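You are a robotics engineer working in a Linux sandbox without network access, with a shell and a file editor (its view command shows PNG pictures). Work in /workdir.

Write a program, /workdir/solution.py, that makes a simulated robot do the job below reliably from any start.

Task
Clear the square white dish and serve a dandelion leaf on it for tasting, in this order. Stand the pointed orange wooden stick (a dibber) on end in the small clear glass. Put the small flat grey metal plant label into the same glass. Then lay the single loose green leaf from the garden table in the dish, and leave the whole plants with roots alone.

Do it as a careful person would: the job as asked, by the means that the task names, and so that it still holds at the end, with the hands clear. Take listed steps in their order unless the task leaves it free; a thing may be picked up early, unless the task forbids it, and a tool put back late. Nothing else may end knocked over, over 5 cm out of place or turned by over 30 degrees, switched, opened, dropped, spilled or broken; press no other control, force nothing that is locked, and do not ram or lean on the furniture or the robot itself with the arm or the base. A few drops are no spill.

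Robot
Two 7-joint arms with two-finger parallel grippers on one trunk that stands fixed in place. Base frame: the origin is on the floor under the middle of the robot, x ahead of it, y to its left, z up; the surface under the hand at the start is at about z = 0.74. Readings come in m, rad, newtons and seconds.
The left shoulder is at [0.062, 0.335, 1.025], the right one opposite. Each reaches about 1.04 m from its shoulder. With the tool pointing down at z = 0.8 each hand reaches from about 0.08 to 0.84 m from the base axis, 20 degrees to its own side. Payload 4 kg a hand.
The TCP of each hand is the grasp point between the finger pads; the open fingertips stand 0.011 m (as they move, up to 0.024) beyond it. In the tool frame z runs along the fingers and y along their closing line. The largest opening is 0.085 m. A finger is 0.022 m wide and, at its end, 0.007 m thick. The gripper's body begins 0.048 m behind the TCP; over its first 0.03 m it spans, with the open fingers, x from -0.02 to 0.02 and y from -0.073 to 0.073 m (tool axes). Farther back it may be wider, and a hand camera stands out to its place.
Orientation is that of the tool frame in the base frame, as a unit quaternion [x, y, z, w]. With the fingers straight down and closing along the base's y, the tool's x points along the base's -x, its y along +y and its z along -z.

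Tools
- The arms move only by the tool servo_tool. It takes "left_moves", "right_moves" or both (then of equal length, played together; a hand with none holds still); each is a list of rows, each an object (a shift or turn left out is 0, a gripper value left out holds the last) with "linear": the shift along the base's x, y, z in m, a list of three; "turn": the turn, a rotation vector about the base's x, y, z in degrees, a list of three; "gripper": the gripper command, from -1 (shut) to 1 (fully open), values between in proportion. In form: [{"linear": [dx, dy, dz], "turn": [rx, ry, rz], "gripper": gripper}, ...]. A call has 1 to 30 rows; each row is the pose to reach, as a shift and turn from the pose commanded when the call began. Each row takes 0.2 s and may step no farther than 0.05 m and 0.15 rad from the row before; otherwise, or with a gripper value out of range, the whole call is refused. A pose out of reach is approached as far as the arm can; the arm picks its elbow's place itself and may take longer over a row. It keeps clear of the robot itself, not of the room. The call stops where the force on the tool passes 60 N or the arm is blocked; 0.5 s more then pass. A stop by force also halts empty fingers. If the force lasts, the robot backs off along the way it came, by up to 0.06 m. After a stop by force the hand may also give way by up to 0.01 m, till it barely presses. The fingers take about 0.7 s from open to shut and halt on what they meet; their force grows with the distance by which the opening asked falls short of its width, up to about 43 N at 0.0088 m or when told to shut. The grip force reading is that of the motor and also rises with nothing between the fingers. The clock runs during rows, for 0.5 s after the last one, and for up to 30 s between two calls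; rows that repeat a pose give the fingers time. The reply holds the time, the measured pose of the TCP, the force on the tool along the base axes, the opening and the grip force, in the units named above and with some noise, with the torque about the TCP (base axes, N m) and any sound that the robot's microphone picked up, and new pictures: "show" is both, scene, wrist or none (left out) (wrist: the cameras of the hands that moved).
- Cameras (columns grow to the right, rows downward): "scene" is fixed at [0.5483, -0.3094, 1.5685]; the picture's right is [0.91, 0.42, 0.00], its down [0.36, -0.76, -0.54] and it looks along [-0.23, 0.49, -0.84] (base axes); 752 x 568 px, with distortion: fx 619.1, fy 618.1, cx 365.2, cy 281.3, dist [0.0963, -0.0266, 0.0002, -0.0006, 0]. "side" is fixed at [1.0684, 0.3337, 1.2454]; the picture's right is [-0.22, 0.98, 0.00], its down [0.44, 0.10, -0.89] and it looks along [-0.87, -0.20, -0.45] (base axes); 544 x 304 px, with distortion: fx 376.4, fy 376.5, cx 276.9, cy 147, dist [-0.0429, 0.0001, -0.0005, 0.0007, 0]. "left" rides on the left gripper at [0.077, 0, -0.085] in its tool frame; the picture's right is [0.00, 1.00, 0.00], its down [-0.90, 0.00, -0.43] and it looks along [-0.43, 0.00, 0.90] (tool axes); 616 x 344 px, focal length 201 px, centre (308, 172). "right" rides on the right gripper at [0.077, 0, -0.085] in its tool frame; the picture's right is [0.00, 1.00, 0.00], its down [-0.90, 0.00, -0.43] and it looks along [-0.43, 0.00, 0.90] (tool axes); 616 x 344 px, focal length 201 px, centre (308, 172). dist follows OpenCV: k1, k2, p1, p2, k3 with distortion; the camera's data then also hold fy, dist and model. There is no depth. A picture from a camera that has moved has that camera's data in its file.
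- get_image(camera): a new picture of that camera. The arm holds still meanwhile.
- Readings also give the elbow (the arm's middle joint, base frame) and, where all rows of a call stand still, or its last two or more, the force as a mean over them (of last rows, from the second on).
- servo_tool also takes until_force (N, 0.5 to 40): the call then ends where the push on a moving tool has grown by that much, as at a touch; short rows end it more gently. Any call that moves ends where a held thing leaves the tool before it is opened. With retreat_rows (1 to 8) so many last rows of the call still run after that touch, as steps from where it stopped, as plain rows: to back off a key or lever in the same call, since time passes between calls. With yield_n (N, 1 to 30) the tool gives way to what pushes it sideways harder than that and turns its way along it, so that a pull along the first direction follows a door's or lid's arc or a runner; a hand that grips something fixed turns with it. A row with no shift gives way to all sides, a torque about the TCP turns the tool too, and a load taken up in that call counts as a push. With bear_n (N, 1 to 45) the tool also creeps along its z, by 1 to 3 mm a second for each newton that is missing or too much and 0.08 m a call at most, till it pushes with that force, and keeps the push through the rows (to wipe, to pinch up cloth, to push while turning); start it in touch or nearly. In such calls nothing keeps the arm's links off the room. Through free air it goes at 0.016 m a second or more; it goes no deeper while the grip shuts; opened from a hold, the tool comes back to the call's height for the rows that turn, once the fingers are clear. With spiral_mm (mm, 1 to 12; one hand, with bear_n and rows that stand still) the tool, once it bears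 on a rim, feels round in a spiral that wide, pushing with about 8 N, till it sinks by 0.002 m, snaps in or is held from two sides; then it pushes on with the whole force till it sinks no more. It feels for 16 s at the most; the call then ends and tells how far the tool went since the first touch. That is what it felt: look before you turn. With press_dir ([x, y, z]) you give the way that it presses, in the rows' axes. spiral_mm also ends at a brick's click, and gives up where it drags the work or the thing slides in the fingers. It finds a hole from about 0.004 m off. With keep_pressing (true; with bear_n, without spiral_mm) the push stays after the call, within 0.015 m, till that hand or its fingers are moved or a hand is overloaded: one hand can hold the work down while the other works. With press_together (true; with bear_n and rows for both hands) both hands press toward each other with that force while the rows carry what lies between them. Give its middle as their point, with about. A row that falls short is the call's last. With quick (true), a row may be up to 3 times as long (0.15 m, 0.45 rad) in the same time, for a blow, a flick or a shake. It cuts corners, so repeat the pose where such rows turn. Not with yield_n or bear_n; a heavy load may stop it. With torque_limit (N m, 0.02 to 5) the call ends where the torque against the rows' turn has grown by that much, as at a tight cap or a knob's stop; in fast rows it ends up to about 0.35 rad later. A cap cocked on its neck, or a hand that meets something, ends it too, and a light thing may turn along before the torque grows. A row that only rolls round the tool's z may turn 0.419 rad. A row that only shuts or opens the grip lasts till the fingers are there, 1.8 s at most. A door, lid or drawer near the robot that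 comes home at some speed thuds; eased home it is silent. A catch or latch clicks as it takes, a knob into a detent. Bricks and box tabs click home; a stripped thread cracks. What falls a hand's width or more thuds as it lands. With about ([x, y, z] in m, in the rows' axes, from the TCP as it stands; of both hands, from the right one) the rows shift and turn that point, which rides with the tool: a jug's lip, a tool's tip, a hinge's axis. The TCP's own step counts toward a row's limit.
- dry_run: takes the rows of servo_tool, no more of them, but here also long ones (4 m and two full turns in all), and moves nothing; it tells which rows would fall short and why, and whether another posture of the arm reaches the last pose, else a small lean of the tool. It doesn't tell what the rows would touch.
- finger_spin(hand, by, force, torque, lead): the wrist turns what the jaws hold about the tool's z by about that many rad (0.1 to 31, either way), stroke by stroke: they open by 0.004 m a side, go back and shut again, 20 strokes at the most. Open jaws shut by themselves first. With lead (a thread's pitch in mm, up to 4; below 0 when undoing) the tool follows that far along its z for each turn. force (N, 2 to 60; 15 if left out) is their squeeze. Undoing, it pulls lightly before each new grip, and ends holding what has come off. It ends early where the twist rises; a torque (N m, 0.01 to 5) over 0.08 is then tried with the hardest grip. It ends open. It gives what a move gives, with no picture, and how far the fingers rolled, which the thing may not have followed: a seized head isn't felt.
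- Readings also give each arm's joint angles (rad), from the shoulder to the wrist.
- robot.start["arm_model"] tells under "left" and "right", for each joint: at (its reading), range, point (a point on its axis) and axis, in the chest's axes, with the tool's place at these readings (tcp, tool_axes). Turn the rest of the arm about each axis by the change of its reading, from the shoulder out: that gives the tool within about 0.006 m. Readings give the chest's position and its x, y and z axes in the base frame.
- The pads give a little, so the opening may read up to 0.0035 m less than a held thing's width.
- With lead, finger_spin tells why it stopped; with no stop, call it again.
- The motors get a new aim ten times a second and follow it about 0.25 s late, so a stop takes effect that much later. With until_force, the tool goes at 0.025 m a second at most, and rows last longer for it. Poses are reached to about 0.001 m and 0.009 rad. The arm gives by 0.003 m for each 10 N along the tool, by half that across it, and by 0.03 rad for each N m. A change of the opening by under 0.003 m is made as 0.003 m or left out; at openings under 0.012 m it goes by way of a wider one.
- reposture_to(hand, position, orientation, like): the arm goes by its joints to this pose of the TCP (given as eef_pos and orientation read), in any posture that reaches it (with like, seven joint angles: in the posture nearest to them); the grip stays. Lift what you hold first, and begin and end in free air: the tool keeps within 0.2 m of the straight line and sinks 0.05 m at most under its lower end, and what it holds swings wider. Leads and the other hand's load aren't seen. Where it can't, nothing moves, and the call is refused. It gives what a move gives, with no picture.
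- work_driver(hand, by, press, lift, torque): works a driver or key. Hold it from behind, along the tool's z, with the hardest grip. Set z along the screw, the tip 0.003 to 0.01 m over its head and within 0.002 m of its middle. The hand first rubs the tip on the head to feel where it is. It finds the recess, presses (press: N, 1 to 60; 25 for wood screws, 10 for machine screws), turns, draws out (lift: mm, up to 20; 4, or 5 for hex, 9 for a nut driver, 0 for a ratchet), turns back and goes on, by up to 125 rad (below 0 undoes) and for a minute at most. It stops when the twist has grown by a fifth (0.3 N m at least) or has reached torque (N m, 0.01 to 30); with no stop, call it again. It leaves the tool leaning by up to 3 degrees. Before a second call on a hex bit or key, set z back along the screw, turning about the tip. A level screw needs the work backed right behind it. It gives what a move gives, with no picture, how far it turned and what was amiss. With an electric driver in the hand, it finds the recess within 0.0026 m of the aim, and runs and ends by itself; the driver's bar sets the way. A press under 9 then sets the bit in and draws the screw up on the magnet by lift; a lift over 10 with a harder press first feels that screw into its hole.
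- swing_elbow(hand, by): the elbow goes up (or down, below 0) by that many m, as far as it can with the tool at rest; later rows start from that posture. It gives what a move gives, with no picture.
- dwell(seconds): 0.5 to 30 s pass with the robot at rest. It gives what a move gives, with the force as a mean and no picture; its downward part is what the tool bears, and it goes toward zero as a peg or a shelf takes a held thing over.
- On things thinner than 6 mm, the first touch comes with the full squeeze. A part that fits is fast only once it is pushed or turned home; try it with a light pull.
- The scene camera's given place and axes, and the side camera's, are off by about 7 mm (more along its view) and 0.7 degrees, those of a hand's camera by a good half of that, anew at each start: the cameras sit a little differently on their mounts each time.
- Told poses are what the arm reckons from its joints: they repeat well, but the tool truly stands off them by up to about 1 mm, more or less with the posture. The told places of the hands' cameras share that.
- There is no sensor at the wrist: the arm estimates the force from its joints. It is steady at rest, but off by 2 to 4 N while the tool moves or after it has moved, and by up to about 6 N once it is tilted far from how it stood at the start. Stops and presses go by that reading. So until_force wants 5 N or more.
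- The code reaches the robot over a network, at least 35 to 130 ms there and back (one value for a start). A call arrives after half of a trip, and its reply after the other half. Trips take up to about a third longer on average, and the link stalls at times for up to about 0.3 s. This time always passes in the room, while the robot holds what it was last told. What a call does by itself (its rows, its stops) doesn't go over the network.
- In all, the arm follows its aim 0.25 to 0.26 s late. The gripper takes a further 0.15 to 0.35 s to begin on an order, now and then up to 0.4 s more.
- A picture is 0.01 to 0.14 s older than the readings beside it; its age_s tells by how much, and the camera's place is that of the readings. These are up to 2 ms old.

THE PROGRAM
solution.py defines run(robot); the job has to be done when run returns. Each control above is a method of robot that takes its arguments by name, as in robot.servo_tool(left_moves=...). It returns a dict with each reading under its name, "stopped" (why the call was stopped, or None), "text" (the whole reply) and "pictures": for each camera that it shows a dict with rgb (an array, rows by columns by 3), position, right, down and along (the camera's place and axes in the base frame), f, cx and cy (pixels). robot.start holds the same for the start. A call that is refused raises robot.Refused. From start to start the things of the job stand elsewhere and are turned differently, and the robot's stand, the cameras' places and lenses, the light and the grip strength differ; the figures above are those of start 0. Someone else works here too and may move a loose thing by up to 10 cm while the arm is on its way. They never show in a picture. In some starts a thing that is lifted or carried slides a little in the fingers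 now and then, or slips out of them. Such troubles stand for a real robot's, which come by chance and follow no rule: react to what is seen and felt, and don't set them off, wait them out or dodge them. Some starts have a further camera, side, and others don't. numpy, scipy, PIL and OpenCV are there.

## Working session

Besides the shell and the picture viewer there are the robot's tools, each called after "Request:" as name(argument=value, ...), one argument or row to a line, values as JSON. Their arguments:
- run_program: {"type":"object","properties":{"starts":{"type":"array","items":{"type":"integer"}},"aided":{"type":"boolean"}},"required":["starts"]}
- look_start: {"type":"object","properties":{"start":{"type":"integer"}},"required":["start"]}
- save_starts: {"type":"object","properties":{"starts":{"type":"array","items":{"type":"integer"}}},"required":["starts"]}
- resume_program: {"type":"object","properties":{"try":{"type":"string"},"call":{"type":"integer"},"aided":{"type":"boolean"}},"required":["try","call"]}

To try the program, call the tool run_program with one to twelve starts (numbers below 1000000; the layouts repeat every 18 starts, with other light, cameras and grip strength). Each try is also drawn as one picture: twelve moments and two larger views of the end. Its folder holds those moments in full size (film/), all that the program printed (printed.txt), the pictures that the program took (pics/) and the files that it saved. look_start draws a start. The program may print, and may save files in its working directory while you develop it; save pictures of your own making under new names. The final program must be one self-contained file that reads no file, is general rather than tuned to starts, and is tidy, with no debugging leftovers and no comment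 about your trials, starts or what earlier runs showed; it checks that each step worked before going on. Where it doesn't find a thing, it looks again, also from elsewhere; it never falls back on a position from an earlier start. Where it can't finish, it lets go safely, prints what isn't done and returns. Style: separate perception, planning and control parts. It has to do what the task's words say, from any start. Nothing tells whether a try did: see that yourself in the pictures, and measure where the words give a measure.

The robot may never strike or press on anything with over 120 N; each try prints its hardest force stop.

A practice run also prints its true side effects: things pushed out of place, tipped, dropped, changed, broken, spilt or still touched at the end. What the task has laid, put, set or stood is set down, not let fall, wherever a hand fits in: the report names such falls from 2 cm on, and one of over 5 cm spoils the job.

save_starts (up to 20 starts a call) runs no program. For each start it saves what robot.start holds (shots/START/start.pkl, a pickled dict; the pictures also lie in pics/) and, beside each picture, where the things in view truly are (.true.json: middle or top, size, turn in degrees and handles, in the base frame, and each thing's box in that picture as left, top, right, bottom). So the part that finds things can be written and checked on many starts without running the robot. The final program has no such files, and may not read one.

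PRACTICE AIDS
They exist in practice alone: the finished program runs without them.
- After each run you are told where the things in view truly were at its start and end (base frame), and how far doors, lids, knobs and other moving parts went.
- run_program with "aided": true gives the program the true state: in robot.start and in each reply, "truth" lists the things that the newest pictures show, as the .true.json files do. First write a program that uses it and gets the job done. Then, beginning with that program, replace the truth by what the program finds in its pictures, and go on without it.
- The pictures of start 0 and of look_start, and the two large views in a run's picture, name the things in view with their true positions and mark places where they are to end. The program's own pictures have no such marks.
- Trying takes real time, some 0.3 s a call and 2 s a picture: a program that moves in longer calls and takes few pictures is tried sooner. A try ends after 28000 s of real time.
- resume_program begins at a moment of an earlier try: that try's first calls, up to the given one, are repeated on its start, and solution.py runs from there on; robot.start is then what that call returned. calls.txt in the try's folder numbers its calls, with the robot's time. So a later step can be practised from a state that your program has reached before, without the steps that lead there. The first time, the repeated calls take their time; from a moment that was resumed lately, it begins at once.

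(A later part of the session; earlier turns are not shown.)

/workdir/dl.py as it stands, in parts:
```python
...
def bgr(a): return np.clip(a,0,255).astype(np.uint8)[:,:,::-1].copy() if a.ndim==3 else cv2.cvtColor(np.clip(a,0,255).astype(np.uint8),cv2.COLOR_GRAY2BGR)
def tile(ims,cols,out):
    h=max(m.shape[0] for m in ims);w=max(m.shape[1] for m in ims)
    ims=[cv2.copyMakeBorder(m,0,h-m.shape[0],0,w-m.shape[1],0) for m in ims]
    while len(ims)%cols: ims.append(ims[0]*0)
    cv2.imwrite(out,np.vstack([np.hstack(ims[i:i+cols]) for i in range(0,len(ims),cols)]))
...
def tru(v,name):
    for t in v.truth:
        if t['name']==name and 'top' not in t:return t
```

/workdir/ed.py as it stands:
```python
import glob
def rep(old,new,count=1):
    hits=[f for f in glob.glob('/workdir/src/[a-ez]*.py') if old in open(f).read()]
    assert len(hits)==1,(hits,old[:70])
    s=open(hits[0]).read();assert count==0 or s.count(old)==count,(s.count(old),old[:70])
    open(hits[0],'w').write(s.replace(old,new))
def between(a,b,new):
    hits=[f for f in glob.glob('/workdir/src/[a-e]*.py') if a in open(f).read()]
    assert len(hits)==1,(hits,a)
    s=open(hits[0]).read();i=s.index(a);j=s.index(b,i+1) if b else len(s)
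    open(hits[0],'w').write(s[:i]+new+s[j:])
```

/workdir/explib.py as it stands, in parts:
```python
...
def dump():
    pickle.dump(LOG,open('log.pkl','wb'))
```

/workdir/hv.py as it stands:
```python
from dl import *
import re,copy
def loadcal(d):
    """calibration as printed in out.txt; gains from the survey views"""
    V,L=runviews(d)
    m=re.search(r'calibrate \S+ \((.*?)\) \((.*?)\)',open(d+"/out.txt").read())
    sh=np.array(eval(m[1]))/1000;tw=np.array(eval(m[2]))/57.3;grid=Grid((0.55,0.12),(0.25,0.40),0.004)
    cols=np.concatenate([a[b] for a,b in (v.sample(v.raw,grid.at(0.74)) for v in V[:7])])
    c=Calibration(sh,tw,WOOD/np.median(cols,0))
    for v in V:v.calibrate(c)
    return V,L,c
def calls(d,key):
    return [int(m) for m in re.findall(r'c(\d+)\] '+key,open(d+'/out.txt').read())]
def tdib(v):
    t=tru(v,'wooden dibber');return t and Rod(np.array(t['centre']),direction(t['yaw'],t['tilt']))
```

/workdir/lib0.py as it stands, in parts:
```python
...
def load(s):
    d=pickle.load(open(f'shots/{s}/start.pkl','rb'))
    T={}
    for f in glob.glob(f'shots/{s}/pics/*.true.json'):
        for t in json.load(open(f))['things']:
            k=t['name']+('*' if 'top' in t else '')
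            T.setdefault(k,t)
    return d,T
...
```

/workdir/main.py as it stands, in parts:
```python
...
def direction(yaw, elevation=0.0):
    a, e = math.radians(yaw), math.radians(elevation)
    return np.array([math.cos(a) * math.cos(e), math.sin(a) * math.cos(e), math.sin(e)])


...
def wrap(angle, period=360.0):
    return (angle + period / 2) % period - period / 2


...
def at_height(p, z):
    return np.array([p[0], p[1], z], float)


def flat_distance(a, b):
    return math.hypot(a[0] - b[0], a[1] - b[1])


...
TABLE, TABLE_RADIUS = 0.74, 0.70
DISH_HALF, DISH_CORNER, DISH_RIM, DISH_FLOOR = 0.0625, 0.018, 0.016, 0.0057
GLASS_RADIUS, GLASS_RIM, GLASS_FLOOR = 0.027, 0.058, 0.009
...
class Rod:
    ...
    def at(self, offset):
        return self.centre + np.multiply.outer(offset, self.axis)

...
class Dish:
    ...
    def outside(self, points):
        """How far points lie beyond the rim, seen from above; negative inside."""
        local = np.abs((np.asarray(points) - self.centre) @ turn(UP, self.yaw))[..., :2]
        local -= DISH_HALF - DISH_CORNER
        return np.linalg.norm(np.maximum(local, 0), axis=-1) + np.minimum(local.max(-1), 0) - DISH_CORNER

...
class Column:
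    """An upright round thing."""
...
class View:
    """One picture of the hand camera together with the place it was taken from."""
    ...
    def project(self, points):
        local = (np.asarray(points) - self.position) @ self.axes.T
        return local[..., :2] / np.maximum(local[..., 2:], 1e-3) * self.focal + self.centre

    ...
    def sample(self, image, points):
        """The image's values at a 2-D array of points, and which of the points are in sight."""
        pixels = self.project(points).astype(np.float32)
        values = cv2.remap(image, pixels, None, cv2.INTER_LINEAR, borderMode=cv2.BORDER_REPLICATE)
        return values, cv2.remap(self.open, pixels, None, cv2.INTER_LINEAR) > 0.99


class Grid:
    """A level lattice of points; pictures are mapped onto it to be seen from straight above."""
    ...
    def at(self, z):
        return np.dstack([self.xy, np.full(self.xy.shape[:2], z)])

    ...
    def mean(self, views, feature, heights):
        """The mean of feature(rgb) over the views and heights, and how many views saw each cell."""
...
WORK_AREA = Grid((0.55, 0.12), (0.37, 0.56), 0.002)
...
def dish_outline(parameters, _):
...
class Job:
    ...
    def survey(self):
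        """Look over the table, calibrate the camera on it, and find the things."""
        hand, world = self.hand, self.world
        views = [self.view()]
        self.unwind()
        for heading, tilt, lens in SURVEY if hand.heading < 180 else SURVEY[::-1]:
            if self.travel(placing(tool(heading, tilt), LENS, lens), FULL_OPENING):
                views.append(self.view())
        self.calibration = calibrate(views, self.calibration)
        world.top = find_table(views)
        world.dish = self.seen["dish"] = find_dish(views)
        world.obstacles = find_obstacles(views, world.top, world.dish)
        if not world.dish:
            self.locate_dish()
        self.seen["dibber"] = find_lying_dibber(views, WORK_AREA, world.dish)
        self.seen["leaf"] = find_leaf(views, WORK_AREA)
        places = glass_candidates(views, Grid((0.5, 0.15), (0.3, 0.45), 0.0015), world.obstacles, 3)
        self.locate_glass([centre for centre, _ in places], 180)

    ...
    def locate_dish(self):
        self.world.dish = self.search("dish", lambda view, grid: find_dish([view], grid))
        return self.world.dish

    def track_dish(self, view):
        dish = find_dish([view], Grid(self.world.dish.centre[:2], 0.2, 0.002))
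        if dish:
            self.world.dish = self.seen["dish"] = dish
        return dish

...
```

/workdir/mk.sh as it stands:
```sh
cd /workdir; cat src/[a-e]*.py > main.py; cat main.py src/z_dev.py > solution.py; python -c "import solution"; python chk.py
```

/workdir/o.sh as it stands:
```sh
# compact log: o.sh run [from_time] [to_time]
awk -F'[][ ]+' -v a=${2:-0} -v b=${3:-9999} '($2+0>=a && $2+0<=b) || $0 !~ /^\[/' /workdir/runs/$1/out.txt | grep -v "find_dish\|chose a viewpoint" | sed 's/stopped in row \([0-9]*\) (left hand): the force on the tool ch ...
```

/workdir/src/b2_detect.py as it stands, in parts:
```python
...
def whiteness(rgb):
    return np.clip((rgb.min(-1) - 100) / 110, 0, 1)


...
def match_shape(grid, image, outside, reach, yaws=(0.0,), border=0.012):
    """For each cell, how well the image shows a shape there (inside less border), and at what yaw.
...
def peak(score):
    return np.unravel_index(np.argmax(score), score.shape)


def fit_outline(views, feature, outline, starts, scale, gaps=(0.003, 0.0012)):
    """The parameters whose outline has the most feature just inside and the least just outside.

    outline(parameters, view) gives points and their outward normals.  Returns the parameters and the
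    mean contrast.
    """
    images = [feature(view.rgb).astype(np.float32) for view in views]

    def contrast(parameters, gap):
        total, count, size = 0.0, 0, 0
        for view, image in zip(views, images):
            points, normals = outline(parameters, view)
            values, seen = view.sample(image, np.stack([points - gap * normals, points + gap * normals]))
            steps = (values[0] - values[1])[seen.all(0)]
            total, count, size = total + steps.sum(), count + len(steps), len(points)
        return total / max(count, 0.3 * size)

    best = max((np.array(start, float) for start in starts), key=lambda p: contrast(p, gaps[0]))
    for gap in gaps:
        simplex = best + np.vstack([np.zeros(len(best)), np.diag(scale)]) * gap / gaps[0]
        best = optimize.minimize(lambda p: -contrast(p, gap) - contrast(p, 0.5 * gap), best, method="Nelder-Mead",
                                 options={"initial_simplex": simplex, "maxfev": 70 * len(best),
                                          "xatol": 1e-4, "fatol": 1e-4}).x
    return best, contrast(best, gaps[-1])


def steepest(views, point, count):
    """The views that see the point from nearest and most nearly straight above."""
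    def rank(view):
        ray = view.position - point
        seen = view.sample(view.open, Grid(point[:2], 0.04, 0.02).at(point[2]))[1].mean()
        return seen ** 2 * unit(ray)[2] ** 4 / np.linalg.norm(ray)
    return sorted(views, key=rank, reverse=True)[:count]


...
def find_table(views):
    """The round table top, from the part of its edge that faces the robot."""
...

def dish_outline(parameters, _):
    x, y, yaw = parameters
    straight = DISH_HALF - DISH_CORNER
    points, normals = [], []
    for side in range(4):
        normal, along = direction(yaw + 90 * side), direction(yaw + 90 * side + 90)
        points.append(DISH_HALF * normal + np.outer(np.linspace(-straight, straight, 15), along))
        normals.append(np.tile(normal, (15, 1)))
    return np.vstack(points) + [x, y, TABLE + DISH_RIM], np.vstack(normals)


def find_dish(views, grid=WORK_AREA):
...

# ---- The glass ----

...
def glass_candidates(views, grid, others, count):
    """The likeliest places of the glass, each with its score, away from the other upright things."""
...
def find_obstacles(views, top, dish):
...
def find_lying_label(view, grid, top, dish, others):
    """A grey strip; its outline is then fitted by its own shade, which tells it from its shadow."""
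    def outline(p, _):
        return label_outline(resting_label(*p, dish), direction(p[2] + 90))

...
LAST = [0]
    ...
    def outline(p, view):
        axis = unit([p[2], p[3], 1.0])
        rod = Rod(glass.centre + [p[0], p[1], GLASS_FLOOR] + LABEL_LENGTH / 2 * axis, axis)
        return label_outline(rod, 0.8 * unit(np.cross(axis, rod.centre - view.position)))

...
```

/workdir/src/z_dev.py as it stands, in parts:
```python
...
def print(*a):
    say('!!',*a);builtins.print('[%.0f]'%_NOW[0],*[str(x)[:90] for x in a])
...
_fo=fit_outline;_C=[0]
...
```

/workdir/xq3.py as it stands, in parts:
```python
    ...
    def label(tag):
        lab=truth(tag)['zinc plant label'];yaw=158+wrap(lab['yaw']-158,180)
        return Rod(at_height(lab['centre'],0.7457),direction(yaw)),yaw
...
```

```bash
cd /workdir; cat > t15.py <<'EOF'
from hv import *
import pickle
# views of whole-job runs without a lying label (after it went into the glass) + survey views
def job(d):
    try: V,L,c=loadcal(d)
    except Exception as e: return []
    top=find_table(V[:7]);dish=find_dish(V[:7]);obs=find_obstacles(V[:7],top,dish)
    g=glass_candidates(V[:7],Grid((0.5,0.15),(0.3,0.45),0.0015),obs,1)[0][0];glass=Column(g,GLASS_RADIUS,GLASS_RIM)
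    cs=calls(d,'label_in_glass');out=[]
    if not cs:return []
    for v in [v for v in V if v.call>cs[-1]-12 and v.width>0.018 and v.call>=cs[-1]-8]+V[1:7]:
        ax=v.axes[2];p=v.position+ax*(TABLE-v.position[2])/ax[2]
        LAST[0]=0;r=find_lying_label(v,Grid(p[:2],0.2,0.0015),top,dish,obs+[glass])
        if v.call<20 and r and dish.outside(r.centre)<0:continue
        out.append((d[5:],v.call,round(float(LAST[0]),2),r and r.centre.round(3),r and v.project(r.centre).round()))
    return out
if __name__=='__main__':
    from multiprocessing import Pool
    R=sum(Pool(2).map(job,sorted(glob.glob('runs/036_*')+glob.glob('runs/028_*'))),[])
    print(len(R),np.percentile([r[2] for r in R],[50,90,95,99,100]))
    for r in R:
        if r[2]>0.4:print(r)
EOF
time python t15.py
```

```text
237 [0.13   0.354  0.39   0.4464 0.63  ]
('028_start110', 5, 0.42, None, None)
('028_start115', 98, 0.42, None, None)
('028_start120', 2, 0.41, None, None)
('036_start200', 5, 0.57, array([0.513, 0.116, 0.741]), array([276., 217.]))
('036_start200', 11, 0.63, array([0.514, 0.117, 0.741]), array([408.,  40.]))
('036_start205', 17, 0.45, array([ 0.549, -0.096,  0.741]), array([276.,   3.]))
('036_start206', 17, 0.44, array([ 0.544, -0.099,  0.741]), array([284.,   2.]))
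('036_start207', 2, 0.41, None, None)
real	1m29.297s
user	2m45.989s
sys	0m2.526s
```

```bash
cd /workdir; cat > t16.py <<'EOF'
from hv import *
V,L,c=loadcal('runs/036_start200')
ims=[]
for v in V:
    if v.call in(5,11):
        a=bgr(v.rgb);cv2.circle(a,tuple(v.project(np.array([0.513,0.116,0.741])).astype(int)),25,(0,0,255),1);ims.append(a)
tile(ims,2,'m.png')
EOF
python t16.py; sh o.sh 036_start200 0 40 | head -12
```

```text
[ 30.6 c20] calibrate (-2.3,0.3,2.0) (-0.08,-0.04,-0.32)
[ 30.6 c20] find_obstacles ['(504,36)', '(711,459)', '(666,54)', '(753,0)']
[ 30.6 c20] find_lying_dibber (479.4,112.8,759.7) yaw 161.9 el 6.0 c0.39 
[ 30.6 c20] find_leaf (473.1,-172.5,742.0) yaw -51.9 el 0.0 
[ 30.6 c20] glass_candidates [('(461.0,417.0)', 0.61), ('(587.0,-91.5)', 0.24), ('(470.0,100.5)', 0.22)] 
```

View /workdir/m.png

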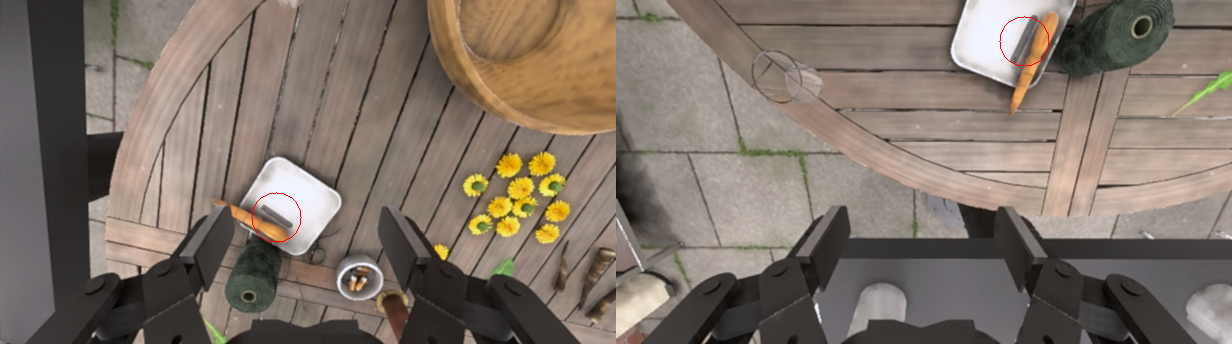

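```bash
cd /workdir; grep -m3 find_dish runs/036_start200/out.txt; cat > t16.py <<'EOF'
from hv import *
V,L,c=loadcal('runs/036_start200')
print([v.call for v in V[:9]])
for W in (V[:7],V[1:8],[v for v in V if 0<v.call<=20]):print(find_dish(W))
d=find_dish(V[:7])
ims=[]
for v in V[:8]:
    a=bgr(v.rgb);cv2.circle(a,tuple(v.project(d.centre).astype(int)),25,(0,0,255),1);ims.append(cv2.resize(a,None,fx=0.65,fy=0.65))
tile(ims,4,'m.png')
EOF
python t16.py
```

```text
[ 30.6 c20] find_dish 0.6s (526.1,141.6,740.0) 71.5 c0.71 
[ 54.3 c26] find_dish 0.2s (526.5,141.7,740.0) 71.3 c0.75 
[ 60.9 c30] find_dish 0.2s (526.3,141.9,740.0) 71.4 c0.78 
[0, 2, 5, 8, 11, 14, 17, 20, 23]
Dish(centre=array([ 0.6719, -0.1343,  0.74  ]), yaw=np.float64(42.04871419149726))
Dish(centre=array([0.5262, 0.1417, 0.74  ]), yaw=np.float64(71.5269198458785))
Dish(centre=array([0.5262, 0.1417, 0.74  ]), yaw=np.float64(71.5269198458785))
```

View /workdir/m.png

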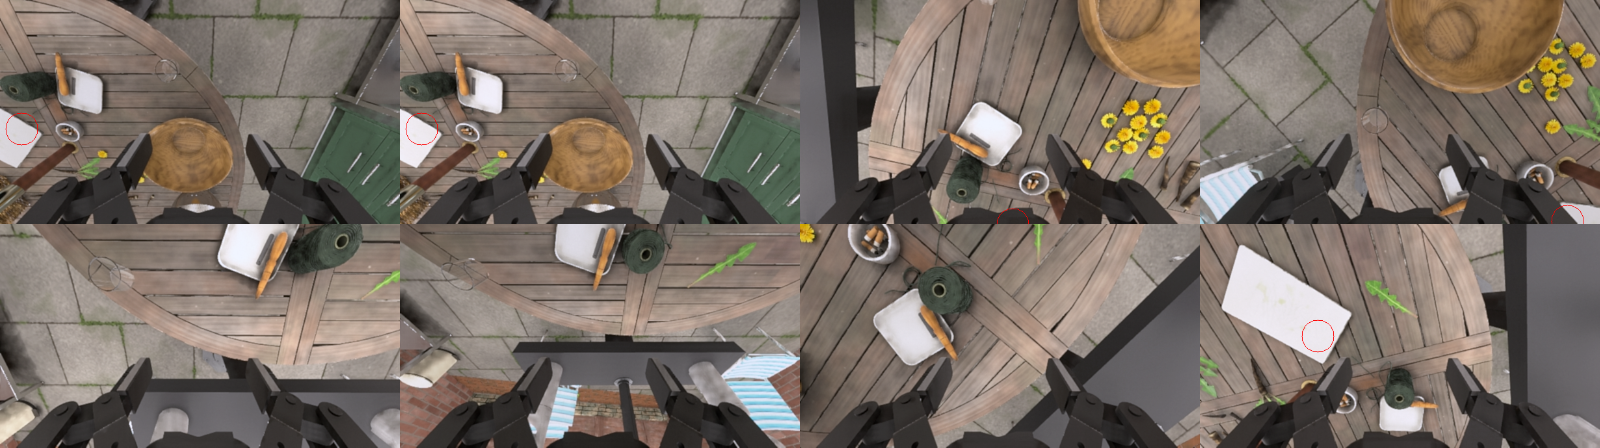

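```bash
cd /workdir; cat > t17.py <<'EOF'
from hv import *
import pickle
D=[]
for d in sorted(glob.glob('runs/051_*')+glob.glob('runs/02[35]_*')):
    try: V,L,c=loadcal(d)
    except Exception as e: print(d,e);continue
    for v in V[8:]:
        s=tru(v,'square dish')
        if not s or np.linalg.norm(v.position-s['centre'])>0.4:continue
        v.r=None;v.picture=None;v.raw=None;v.rgb=np.clip(v.rgb,0,400).astype(np.float16);v.truth=None
        D.append((d[5:],v.__dict__,s))
print(len(D));pickle.dump(D,open('dish.pkl','wb'))
EOF
python t17.py; cat > t18.py <<'EOF'
import pickle,sys,inspect
from main import *
import main
D=pickle.load(open('dish.pkl','rb'))
C=[0];_fo=main.fit_outline
def fo(*a,**k):
    r=_fo(*a,**k);C[0]=r[1];return r
main.fit_outline=fo
def view(i):
    v=View.__new__(View);v.__dict__.update(D[i][1]);v.rgb=v.rgb.astype(np.float32);return v
OFF=float(sys.argv[1]) if len(sys.argv)>1 and __name__=='__main__' else 0
def one(i):
    run,_,t=D[i];v=view(i);C[0]=0;T=Dish(np.array([*t['centre'][:2],0.74]),t['yaw'])
    K=Dish(T.centre+OFF*direction(i*77),T.yaw+(100*OFF*math.sin(i)))
    a=dict(known=K) if 'known' in inspect.signature(main.find_dish).parameters else {}
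    r=main.find_dish([v],Grid(K.centre[:2],0.2,0.002),**a)
    seen=v.sample(v.open,main.dish_outline([*T.centre[:2],T.yaw],0)[0][None])[1].mean()
    return i,run,r and (1000*flat_distance(r.centre,T.centre),abs(wrap(r.yaw-T.yaw,90))),round(float(C[0]),2),round(seen,2)
if __name__=='__main__':
    from multiprocessing import Pool
    R=Pool(2).map(one,range(len(D)))
    print('none',len([r for r in R if not r[2]]),'of',len(R),[(r[0],r[3],r[4]) for r in R if not r[2] and r[4]>0.6])
    E=np.array([r[2] for r in R if r[2]]);print(np.percentile(E,[50,90,99],0).round(1).T)
    print([(r[0],round(r[2][0],1),round(r[2][1],1),r[3],r[4]) for r in R if r[2] and (r[2][0]>3.5 or r[2][1]>3)])
EOF
time python t18.py
```

```text
631
none 209 of 631 [(17, 0.0, np.float64(0.62)), (20, 0.32, np.float64(1.0)), (48, 0.0, np.float64(0.65)), (92, 0.0, np.float64(0.7)), (96, 0.0, np.float64(0.63)), (116, 0.0, np.float64(0.63)), (138, 0.0, np.float64(0.67)), (160, 0.0, np.float64(0.62)), (177, 0.0, np.float64(0.7)), (206, 0.0, np.float64(0.63)), (234, 0.0, np.float64(0.65)), (257, 0.0, np.float64(0.65)), (260, 0.36, np.float64(0.88)), (266, 0.0, np.float64(0.62)), (272, 0.0, np.float64(0.63)), (294, 0.0, np.float64(0.62)), (295, 0.0, np.float64(0.87)), (353, 0.0, np.float64(0.67)), (415, 0.0, np.float64(0.77)), (460, 0.0, np.float64(0.62)), (596, 0.0, np.float64(0.68)), (598, 0.0, np.float64(0.7))]
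[[ 1.5  2.6 15.2]
 [ 0.3  0.7  2.1]]
[(21, 7.5, np.float64(0.8), 0.41, np.float64(0.95)), (24, 4.3, np.float64(2.9), 0.46, np.float64(1.0)), (27, 4.3, np.float64(3.1), 0.43, np.float64(1.0)), (29, 3.5, np.float64(0.8), 0.55, np.float64(0.75)), (30, 4.4, np.float64(2.0), 0.51, np.float64(1.0)), (31, 6.3, np.float64(1.0), 0.41, np.float64(0.93)), (39, 4.7, np.float64(0.8), 0.58, np.float64(0.78)), (41, 3.5, np.float64(1.9), 0.48, np.float64(1.0)), (49, 4.9, np.float64(1.4), 0.53, np.float64(0.87)), (58, 15.3, np.float64(1.0), 0.44, np.float64(0.6)), (61, 7.8, np.float64(1.0), 0.53, np.float64(0.67)), (63, 14.7, np.float64(1.2), 0.44, np.float64(0.6)), (66, 8.8, np.float64(0.6), 0.42, np.float64(0.67)), (67, 7.8, np.float64(0.8), 0.5, np.float64(0.68)), (73, 17.1, np.float64(0.5), 0.42, np.float64(0.6)), (78, 23.9, np.float64(1.6), 0.42, np.float64(0.62)), (209, 6.1, np.float64(2.4), 0.63, np.float64(0.67)), (210, 4.9, np.float64(3.1), 0.53, np.float64(0.95)), (223, 3.7, np.float64(0.6), 0.68, np.float64(0.77)), (347, 8.1, np.float64(0.6), 0.56, np.float64(0.68)), (454, 33.9, np.float64(0.4), 0.39, np.float64(0.63)), (480, 29.9, np.float64(0.6), 0.38, np.float64(0.53)), (540, 10.7, np.float64(0.1), 0.43, np.float64(0.7))]
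real	0m33.933s
user	1m1.313s
sys	0m3.235s
```

```bash
cd /workdir; cat > t19.py <<'EOF'
from t18 import *
ims=[]
for i in map(int,sys.argv[1:]):
    v=view(i);t=D[i][2];a=np.clip(v.rgb,0,255).astype(np.uint8)[...,::-1].copy()
    r=main.find_dish([v],Grid(t['centre'][:2],0.2,0.002))
    for p,c in (([*t['centre'][:2],t['yaw']],(0,255,0)),(r and [*r.centre[:2],r.yaw],(0,0,255))):
        if p:
            for u in v.project(main.dish_outline(p,0)[0]):cv2.circle(a,tuple(u.round().astype(int)),1,c,-1)
    cv2.putText(a,str(i),(5,20),0,0.7,(255,0,0),2);ims.append(cv2.resize(a,None,fx=0.85,fy=0.85))
while len(ims)%3:ims.append(0*ims[0])
cv2.imwrite('m.png',np.vstack([np.hstack(ims[k:k+3]) for k in range(0,len(ims),3)]))
EOF
python t19.py 21 24 58 61 78 209 347 454 480 540 20 295
```

```text
(no output)
```

View /workdir/m.png

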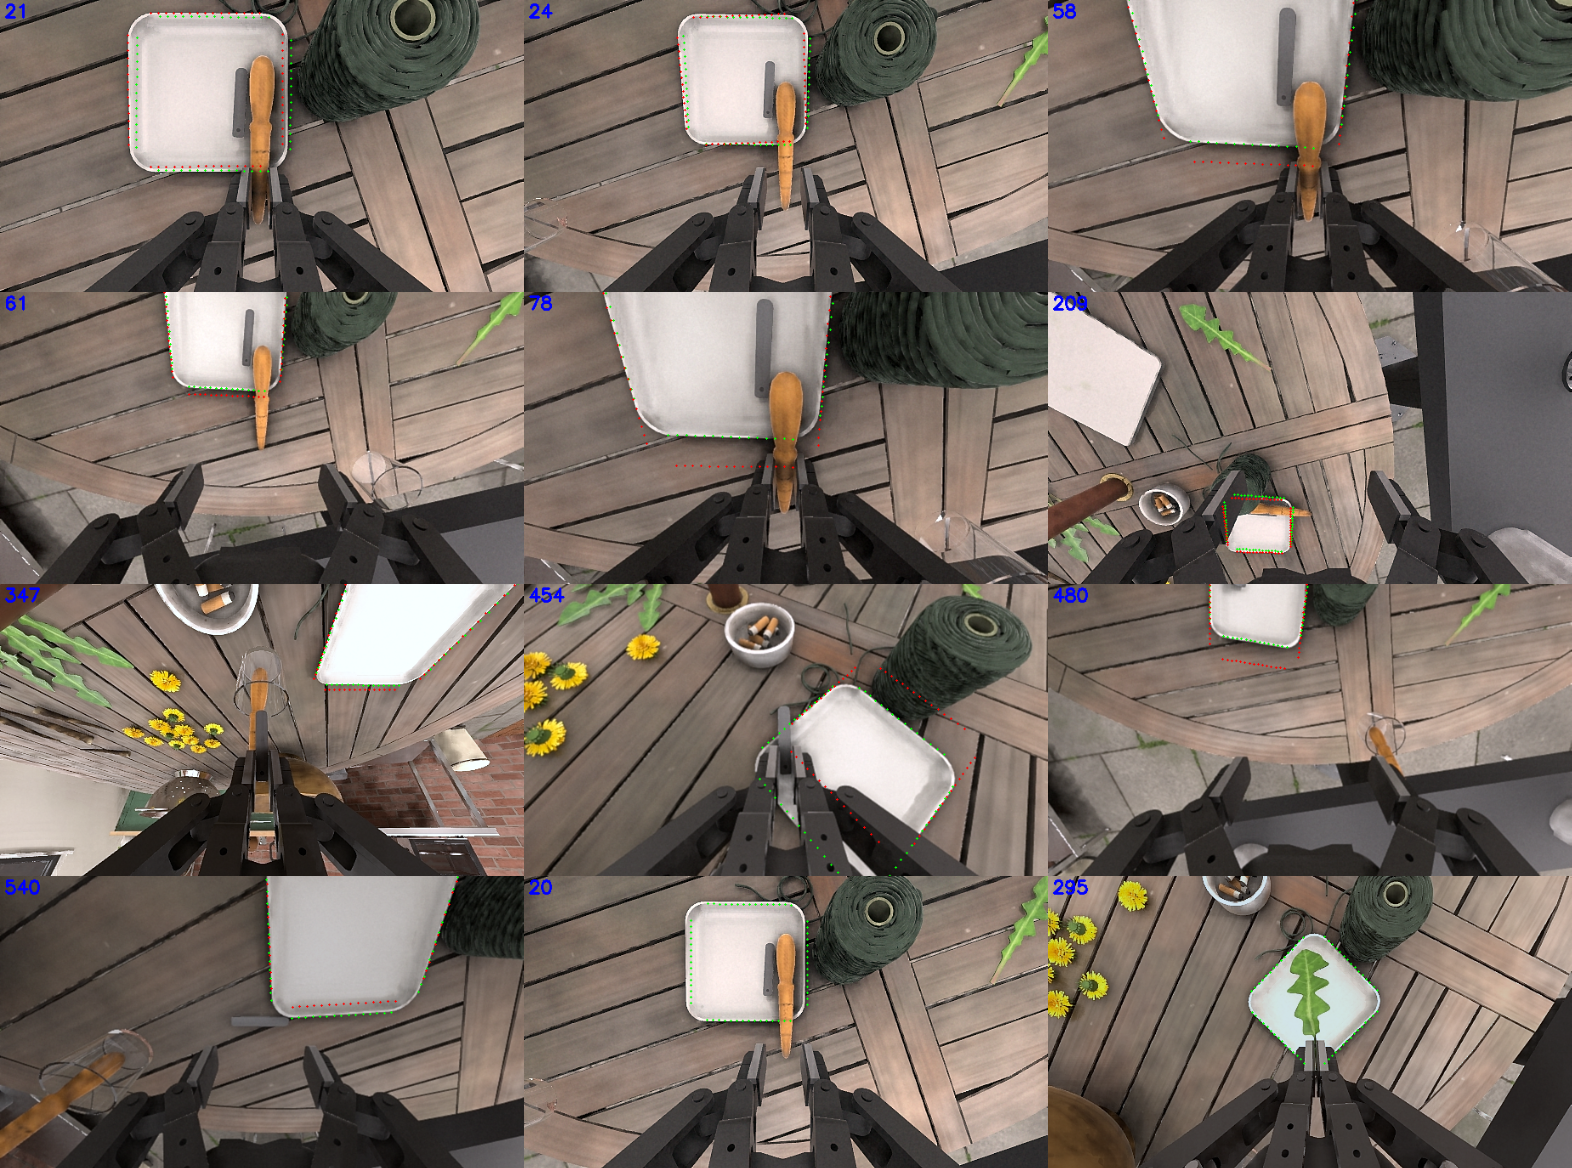

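```bash
cd /workdir; cat > e1.py <<'EOF'
from ed import *
between('def fit_outline(','def steepest(','''def outline_contrast(views, images, outline, parameters, gap):
    """By how much the images are brighter just inside an outline than just outside, where it is in sight.

    outline(parameters, view) gives points and their outward normals.
    """
    total, count, size = 0.0, 0, 0
    for view, image in zip(views, images):
        points, normals = outline(parameters, view)
        values, seen = view.sample(image, np.stack([points - gap * normals, points + gap * normals]))
        steps = (values[0] - values[1])[seen.all(0)]
        total, count, size = total + steps.sum(), count + len(steps), len(points)
    return total / max(count, 0.3 * size)


def fit_outline(views, feature, outline, starts, scale, gaps):
    """The parameters whose outline shows the most contrast in feature(rgb), and that contrast."""
    contrast = functools.partial(outline_contrast, views, [feature(v.rgb).astype(np.float32) for v in views], outline)
    best = max((np.array(start, float) for start in starts), key=lambda p: contrast(p, gaps[0]))
    for gap in gaps:
        simplex = best + np.vstack([np.zeros(len(best)), np.diag(scale)]) * gap / gaps[0]
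        best = optimize.minimize(lambda p: -contrast(p, gap) - contrast(p, 0.5 * gap), best, method="Nelder-Mead",
                                 options={"initial_simplex": simplex, "maxfev": 70 * len(best),
                                          "xatol": 1e-4, "fatol": 1e-4}).x
    return best, contrast(best, gaps[-1])


''')
between('def dish_outline(','# ---- The glass','''def dish_outline(parameters, _, sides=(0, 1, 2, 3)):
    x, y, yaw = parameters
    straight = DISH_HALF - DISH_CORNER
    points, normals = [], []
    for side in sides:
        normal, along = direction(yaw + 90 * side), direction(yaw + 90 * side + 90)
        points.append(DISH_HALF * normal + np.outer(np.linspace(-straight, straight, 15), along))
        normals.append(np.tile(normal, (15, 1)))
    return np.vstack(points) + [x, y, TABLE + DISH_RIM], np.vstack(normals)


def fit_dish(views, start):
    """The dish near the start (x, y, yaw), and how clearly the fainter pair of its sides shows."""
    views = steepest(views, at_height(start, TABLE), 2)
    best, _ = fit_outline(views, whiteness, dish_outline, [start], [0.012, 0.012, 8], gaps=(0.016, 0.006, 0.002))
    images = [whiteness(view.rgb) for view in views]
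    contrast = min(outline_contrast(views, images, functools.partial(dish_outline, sides=pair), best, 0.002)
                   for pair in ((0, 2), (1, 3)))
    return Dish(at_height(best, TABLE), best[2]), contrast


def find_dish(views, grid, known=None):
    """The white square.  Only near its known place may it be partly hidden: larger white things lie about too."""
    image, seen = grid.mean(views, is_white, [TABLE + DISH_RIM])
    groups, _ = ndimage.label((image > 0.5) | (seen < 0.5))
    possible, starts = np.bincount(groups.ravel())[groups] * grid.cell ** 2 < 0.022, []
    if known:
        possible |= known.outside(grid.at(0.0)) < 0.11
        starts.append([*known.centre[:2], known.yaw])
    shape = Dish(np.zeros(3), 0.0)
    score, yaws = match_shape(grid, image * possible, lambda a, b: shape.outside(np.dstack([a, b, 0 * a])), 0.085,
                              np.arange(0, 90, 7.5), border=0.02)
    cell = peak(score)
    if score[cell] > 0.35:
        starts.append([*grid.xy[cell], yaws[cell]])
    dish, contrast = max((fit_dish(views, start) for start in starts), key=lambda fit: fit[1], default=(None, 0))
    LAST[0] = contrast
    return dish if contrast > 0.3 else None


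''')
rep('find_dish(views)','find_dish(views, WORK_AREA)')
rep('lambda view, grid: find_dish([view], grid))','lambda view, grid: find_dish([view], grid, self.world.dish))')
rep('find_dish([view], Grid(self.world.dish.centre[:2], 0.2, 0.002))','find_dish([view], Grid(self.world.dish.centre[:2], 0.2, 0.002), self.world.dish)')
EOF
python e1.py; sh mk.sh; sed -i 's/round(float(C\[0\]),2)/round(float(main.LAST[0]),2)/; s/;C\[0\]=0;/;main.LAST[0]=0;/; s/round(seen,2)/round(float(seen),2)/; s/round(r\[2\]\[1\],1)/round(float(r[2][1]),1)/' t18.py; time python t18.py; python t18.py 0.07
```

```text
unused: [] []
long: []
none 196 of 631 [(7, 0.08, 1.0), (17, 0.29, 0.62), (18, 0.08, 0.87), (20, 0.2, 1.0), (48, 0.21, 0.65), (57, 0.06, 0.7), (66, 0.14, 0.67), (71, 0.15, 0.67), (82, 0.02, 1.0), (101, 0.08, 1.0), (102, 0.07, 1.0), (116, 0.22, 0.63), (138, 0.23, 0.67), (141, 0.01, 1.0), (142, 0.0, 1.0), (160, 0.21, 0.62), (169, 0.06, 1.0), (170, 0.08, 0.77), (177, 0.21, 0.7), (178, 0.07, 0.87), (181, 0.01, 1.0), (206, 0.29, 0.63), (207, 0.06, 0.85), (234, 0.27, 0.65), (245, 0.08, 1.0), (257, 0.28, 0.65), (267, 0.02, 1.0), (270, 0.19, 0.75), (301, 0.01, 1.0), (334, 0.09, 1.0), (353, 0.26, 0.67), (358, 0.02, 1.0), (382, 0.11, 1.0), (398, 0.12, 0.95), (409, 0.16, 1.0), (410, 0.08, 1.0), (417, 0.09, 1.0), (424, 0.18, 1.0), (431, 0.09, 1.0), (437, 0.06, 1.0), (438, 0.08, 1.0), (445, 0.08, 1.0), (454, 0.2, 0.63), (458, 0.26, 0.77), (463, 0.09, 1.0), (465, 0.03, 1.0), (476, 0.05, 1.0), (477, 0.06, 1.0), (482, 0.14, 1.0), (488, 0.04, 1.0), (493, 0.07, 0.98), (494, 0.12, 1.0), (499, 0.05, 1.0), (500, 0.1, 1.0), (511, 0.03, 0.92), (519, 0.19, 0.77), (525, 0.13, 0.85), (530, 0.06, 1.0), (535, 0.06, 1.0), (540, 0.18, 0.7), (543, 0.11, 0.72), (544, 0.1, 0.68), (547, 0.14, 0.7), (549, 0.1, 0.72),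 (550, 0.17, 0.7), (556, 0.17, 0.7), (571, 0.03, 0.93), (577, 0.06, 1.0), (583, 0.06, 0.98), (584, 0.19, 1.0), (605, 0.14, 0.83), (608, 0.06, 1.0), (609, 0.05, 1.0), (611, 0.13, 0.78)]
[[1.5 2.6 7. ]
 [0.3 0.8 2.4]]
[(21, 7.5, 0.8, 0.37, 0.95), (24, 4.3, 3.0, 0.45, 1.0), (27, 4.8, 1.9, 0.42, 1.0), (29, 3.5, 0.8, 0.43, 0.75), (30, 4.5, 1.9, 0.43, 1.0), (31, 6.4, 1.0, 0.33, 0.93), (39, 4.7, 0.8, 0.43, 0.78), (42, 3.8, 1.8, 0.45, 0.88), (47, 10.1, 0.3, 0.31, 0.5), (49, 5.1, 0.9, 0.39, 0.87), (92, 12.2, 0.6, 0.3, 0.7), (95, 4.5, 0.4, 0.4, 0.5), (96, 3.7, 0.3, 0.33, 0.63), (209, 6.1, 2.5, 0.58, 0.67), (210, 5.1, 2.4, 0.51, 0.95), (223, 3.8, 0.6, 0.55, 0.77), (233, 7.4, 0.2, 0.6, 0.55), (256, 4.4, 0.1, 0.53, 0.55), (291, 11.3, 0.4, 0.31, 0.35), (304, 1.8, 4.0, 0.33, 0.15)]
none 244 of 631 [(7, 0.08, 1.0), (11, 0.07, 1.0), (17, 0.02, 0.62), (20, 0.28, 1.0), (29, 0.15, 0.75), (48, 0.21, 0.65), (57, 0.07, 0.7), (61, 0.1, 0.67), (66, 0.07, 0.67), (67, 0.27, 0.68), (71, 0.12, 0.67), (96, 0.0, 0.63), (116, 0.0, 0.63), (120, 0.04, 1.0), (138, 0.0, 0.67), (142, 0.05, 1.0), (160, 0.21, 0.62), (169, 0.21, 1.0), (175, 0.14, 0.8), (177, 0.02, 0.7), (178, 0.08, 0.87), (192, 0.08, 1.0), (197, 0.2, 1.0), (206, 0.03, 0.63), (234, -0.0, 0.65), (257, 0.04, 0.65), (264, 0.19, 0.75), (267, 0.12, 1.0), (270, 0.19, 0.75), (294, 0.03, 0.62), (336, 0.04, 1.0), (337, 0.27, 1.0), (341, 0.16, 1.0), (353, -0.0, 0.67), (357, 0.27, 1.0), (358, 0.25, 1.0), (379, 0.14, 0.82), (381, 0.07, 0.98), (382, 0.1, 1.0), (385, 0.09, 0.75), (398, 0.13, 0.95), (409, 0.16, 1.0), (415, 0.2, 0.77), (417, 0.08, 1.0), (424, 0.17, 1.0), (425, 0.08, 1.0), (429, 0.07, 0.88), (431, 0.09, 1.0), (433, 0.04, 1.0), (437, 0.06, 1.0), (438, 0.08, 1.0), (458, 0.26, 0.77), (465, 0.03, 1.0), (476, 0.04, 1.0), (479, 0.21, 0.7), (488, 0.04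, 1.0), (494, 0.12, 1.0), (499, 0.07, 1.0), (503, 0.01, 1.0), (518, 0.14, 0.72), (519, 0.19, 0.77), (521, 0.1, 1.0), (534, 0.12, 0.85), (540, 0.18, 0.7), (543, 0.11, 0.72), (544, 0.09, 0.68), (546, 0.09, 0.72), (547, 0.17, 0.7), (549, 0.11, 0.72), (550, 0.11, 0.7), (556, 0.17, 0.7), (577, 0.08, 1.0), (583, 0.06, 0.98), (608, 0.06, 1.0), (611, 0.13, 0.78), (615, 0.03, 0.82), (619, 0.1, 0.82), (626, 0.11, 0.98)]
[[1.6 2.5 6.5]
 [0.3 0.7 2.2]]
[(21, 7.5, 0.8, 0.37, 0.95), (24, 4.3, 2.9, 0.45, 1.0), (27, 4.2, 3.1, 0.39, 1.0), (30, 4.6, 1.8, 0.41, 1.0), (31, 6.3, 1.0, 0.32, 0.93), (39, 4.8, 0.8, 0.44, 0.78), (42, 3.5, 1.5, 0.44, 0.88), (78, 2.3, 4.1, 0.51, 0.62), (92, 12.3, 0.3, 0.3, 0.7), (209, 41.0, 0.3, 0.8, 0.67), (210, 4.8, 2.8, 0.49, 0.95), (223, 3.8, 0.7, 0.55, 0.77), (562, 54.7, 0.4, 0.48, 0.43)]
real	1m35.769s
user	2m56.656s
sys	0m3.996s
```

```bash
cd /workdir; cat > e1.py <<'EOF'
from ed import *
rep('''    best, _ = fit_outline(views, whiteness, dish_outline, [start], [0.012, 0.012, 8], gaps=(0.016, 0.006, 0.002))
''','''    starts = np.dstack([Grid(start[:2], 0.025, 0.005).xy, np.full((11, 11), start[2])]).reshape(-1, 3)
    best, _ = fit_outline(views, whiteness, dish_outline, starts, [0.004, 0.004, 4], gaps=(0.005, 0.002))
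''')
rep('''    starts = np.dstack([Grid(start[:2], 0.025, 0.005).xy, np.full((11, 11), start[2])]).reshape(-1, 3)
''','''    starts = Grid(start[:2], 0.025, 0.005).at(start[2]).reshape(-1, 3)
''')
EOF
python e1.py; sh mk.sh; time python t18.py; python t18.py 0.07
```

```text
unused: [] []
long: []
none 118 of 631 [(17, 0.29, 0.62), (20, 0.21, 1.0), (48, 0.21, 0.65), (116, 0.21, 0.63), (138, 0.23, 0.67), (160, 0.21, 0.62), (177, 0.21, 0.7), (206, 0.29, 0.63), (234, 0.27, 0.65), (257, 0.28, 0.65), (353, 0.25, 0.67), (429, 0.22, 0.88), (540, 0.18, 0.7), (544, 0.14, 0.68), (556, 0.17, 0.7)]
[[1.6 2.5 6. ]
 [0.3 0.7 2. ]]
[(21, 7.5, 0.8, 0.37, 0.95), (24, 4.3, 2.9, 0.45, 1.0), (27, 4.3, 3.1, 0.39, 1.0), (29, 3.5, 0.8, 0.44, 0.75), (30, 4.4, 2.0, 0.44, 1.0), (31, 6.3, 1.0, 0.32, 0.93), (39, 4.7, 0.8, 0.43, 0.78), (47, 10.2, 0.2, 0.32, 0.5), (49, 5.0, 1.3, 0.38, 0.87), (95, 4.9, 0.1, 0.39, 0.5), (96, 3.7, 0.4, 0.33, 0.63), (209, 6.1, 2.4, 0.58, 0.67), (210, 4.9, 3.1, 0.51, 0.95), (223, 3.8, 0.7, 0.55, 0.77), (233, 7.4, 0.2, 0.6, 0.55), (256, 4.5, 0.1, 0.53, 0.55), (279, 13.3, 0.7, 0.32, 0.4)]
none 189 of 631 [(17, 0.01, 0.62), (20, 0.26, 1.0), (48, 0.03, 0.65), (96, 0.0, 0.63), (116, 0.01, 0.63), (138, 0.0, 0.67), (160, 0.0, 0.62), (177, 0.02, 0.7), (206, 0.02, 0.63), (234, 0.08, 0.65), (257, 0.03, 0.65), (294, 0.1, 0.62), (353, 0.01, 0.67), (429, 0.22, 0.88), (479, 0.28, 0.7)]
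[[1.5 2.5 6.2]
 [0.3 0.7 2.4]]
[(21, 7.4, 0.3, 0.33, 0.95), (24, 4.2, 2.9, 0.44, 1.0), (27, 4.2, 3.3, 0.39, 1.0), (30, 4.5, 1.9, 0.43, 1.0), (31, 6.3, 1.0, 0.32, 0.93), (39, 4.7, 0.8, 0.43, 0.78), (49, 4.9, 1.2, 0.38, 0.87), (209, 6.1, 2.4, 0.58, 0.67), (210, 4.9, 3.1, 0.49, 0.95), (221, 54.0, 3.7, 0.38, 0.52), (223, 3.8, 0.5, 0.55, 0.77), (491, 42.1, 2.2, 0.32, 0.7), (562, 54.0, 2.4, 0.5, 0.43)]
real	1m2.954s
user	1m54.682s
sys	0m4.137s
```

```bash
cd /workdir; sed -i 's/r=main.find_dish(\[v\],Grid(t\[.centre.\]\[:2\],0.2,0.002))/K=Dish(np.array([*t["centre"][:2],0.74])+0.07*direction(i*77)*(i in(221,491,562)),t["yaw"]+7*math.sin(i)*(i in(221,491,562)));r=main.find_dish([v],Grid(K.centre[:2],0.2,0.002),K)/' t19.py; python t19.py 47 233 279 221 491 562 429 540 17
```

```text
(no output)
```

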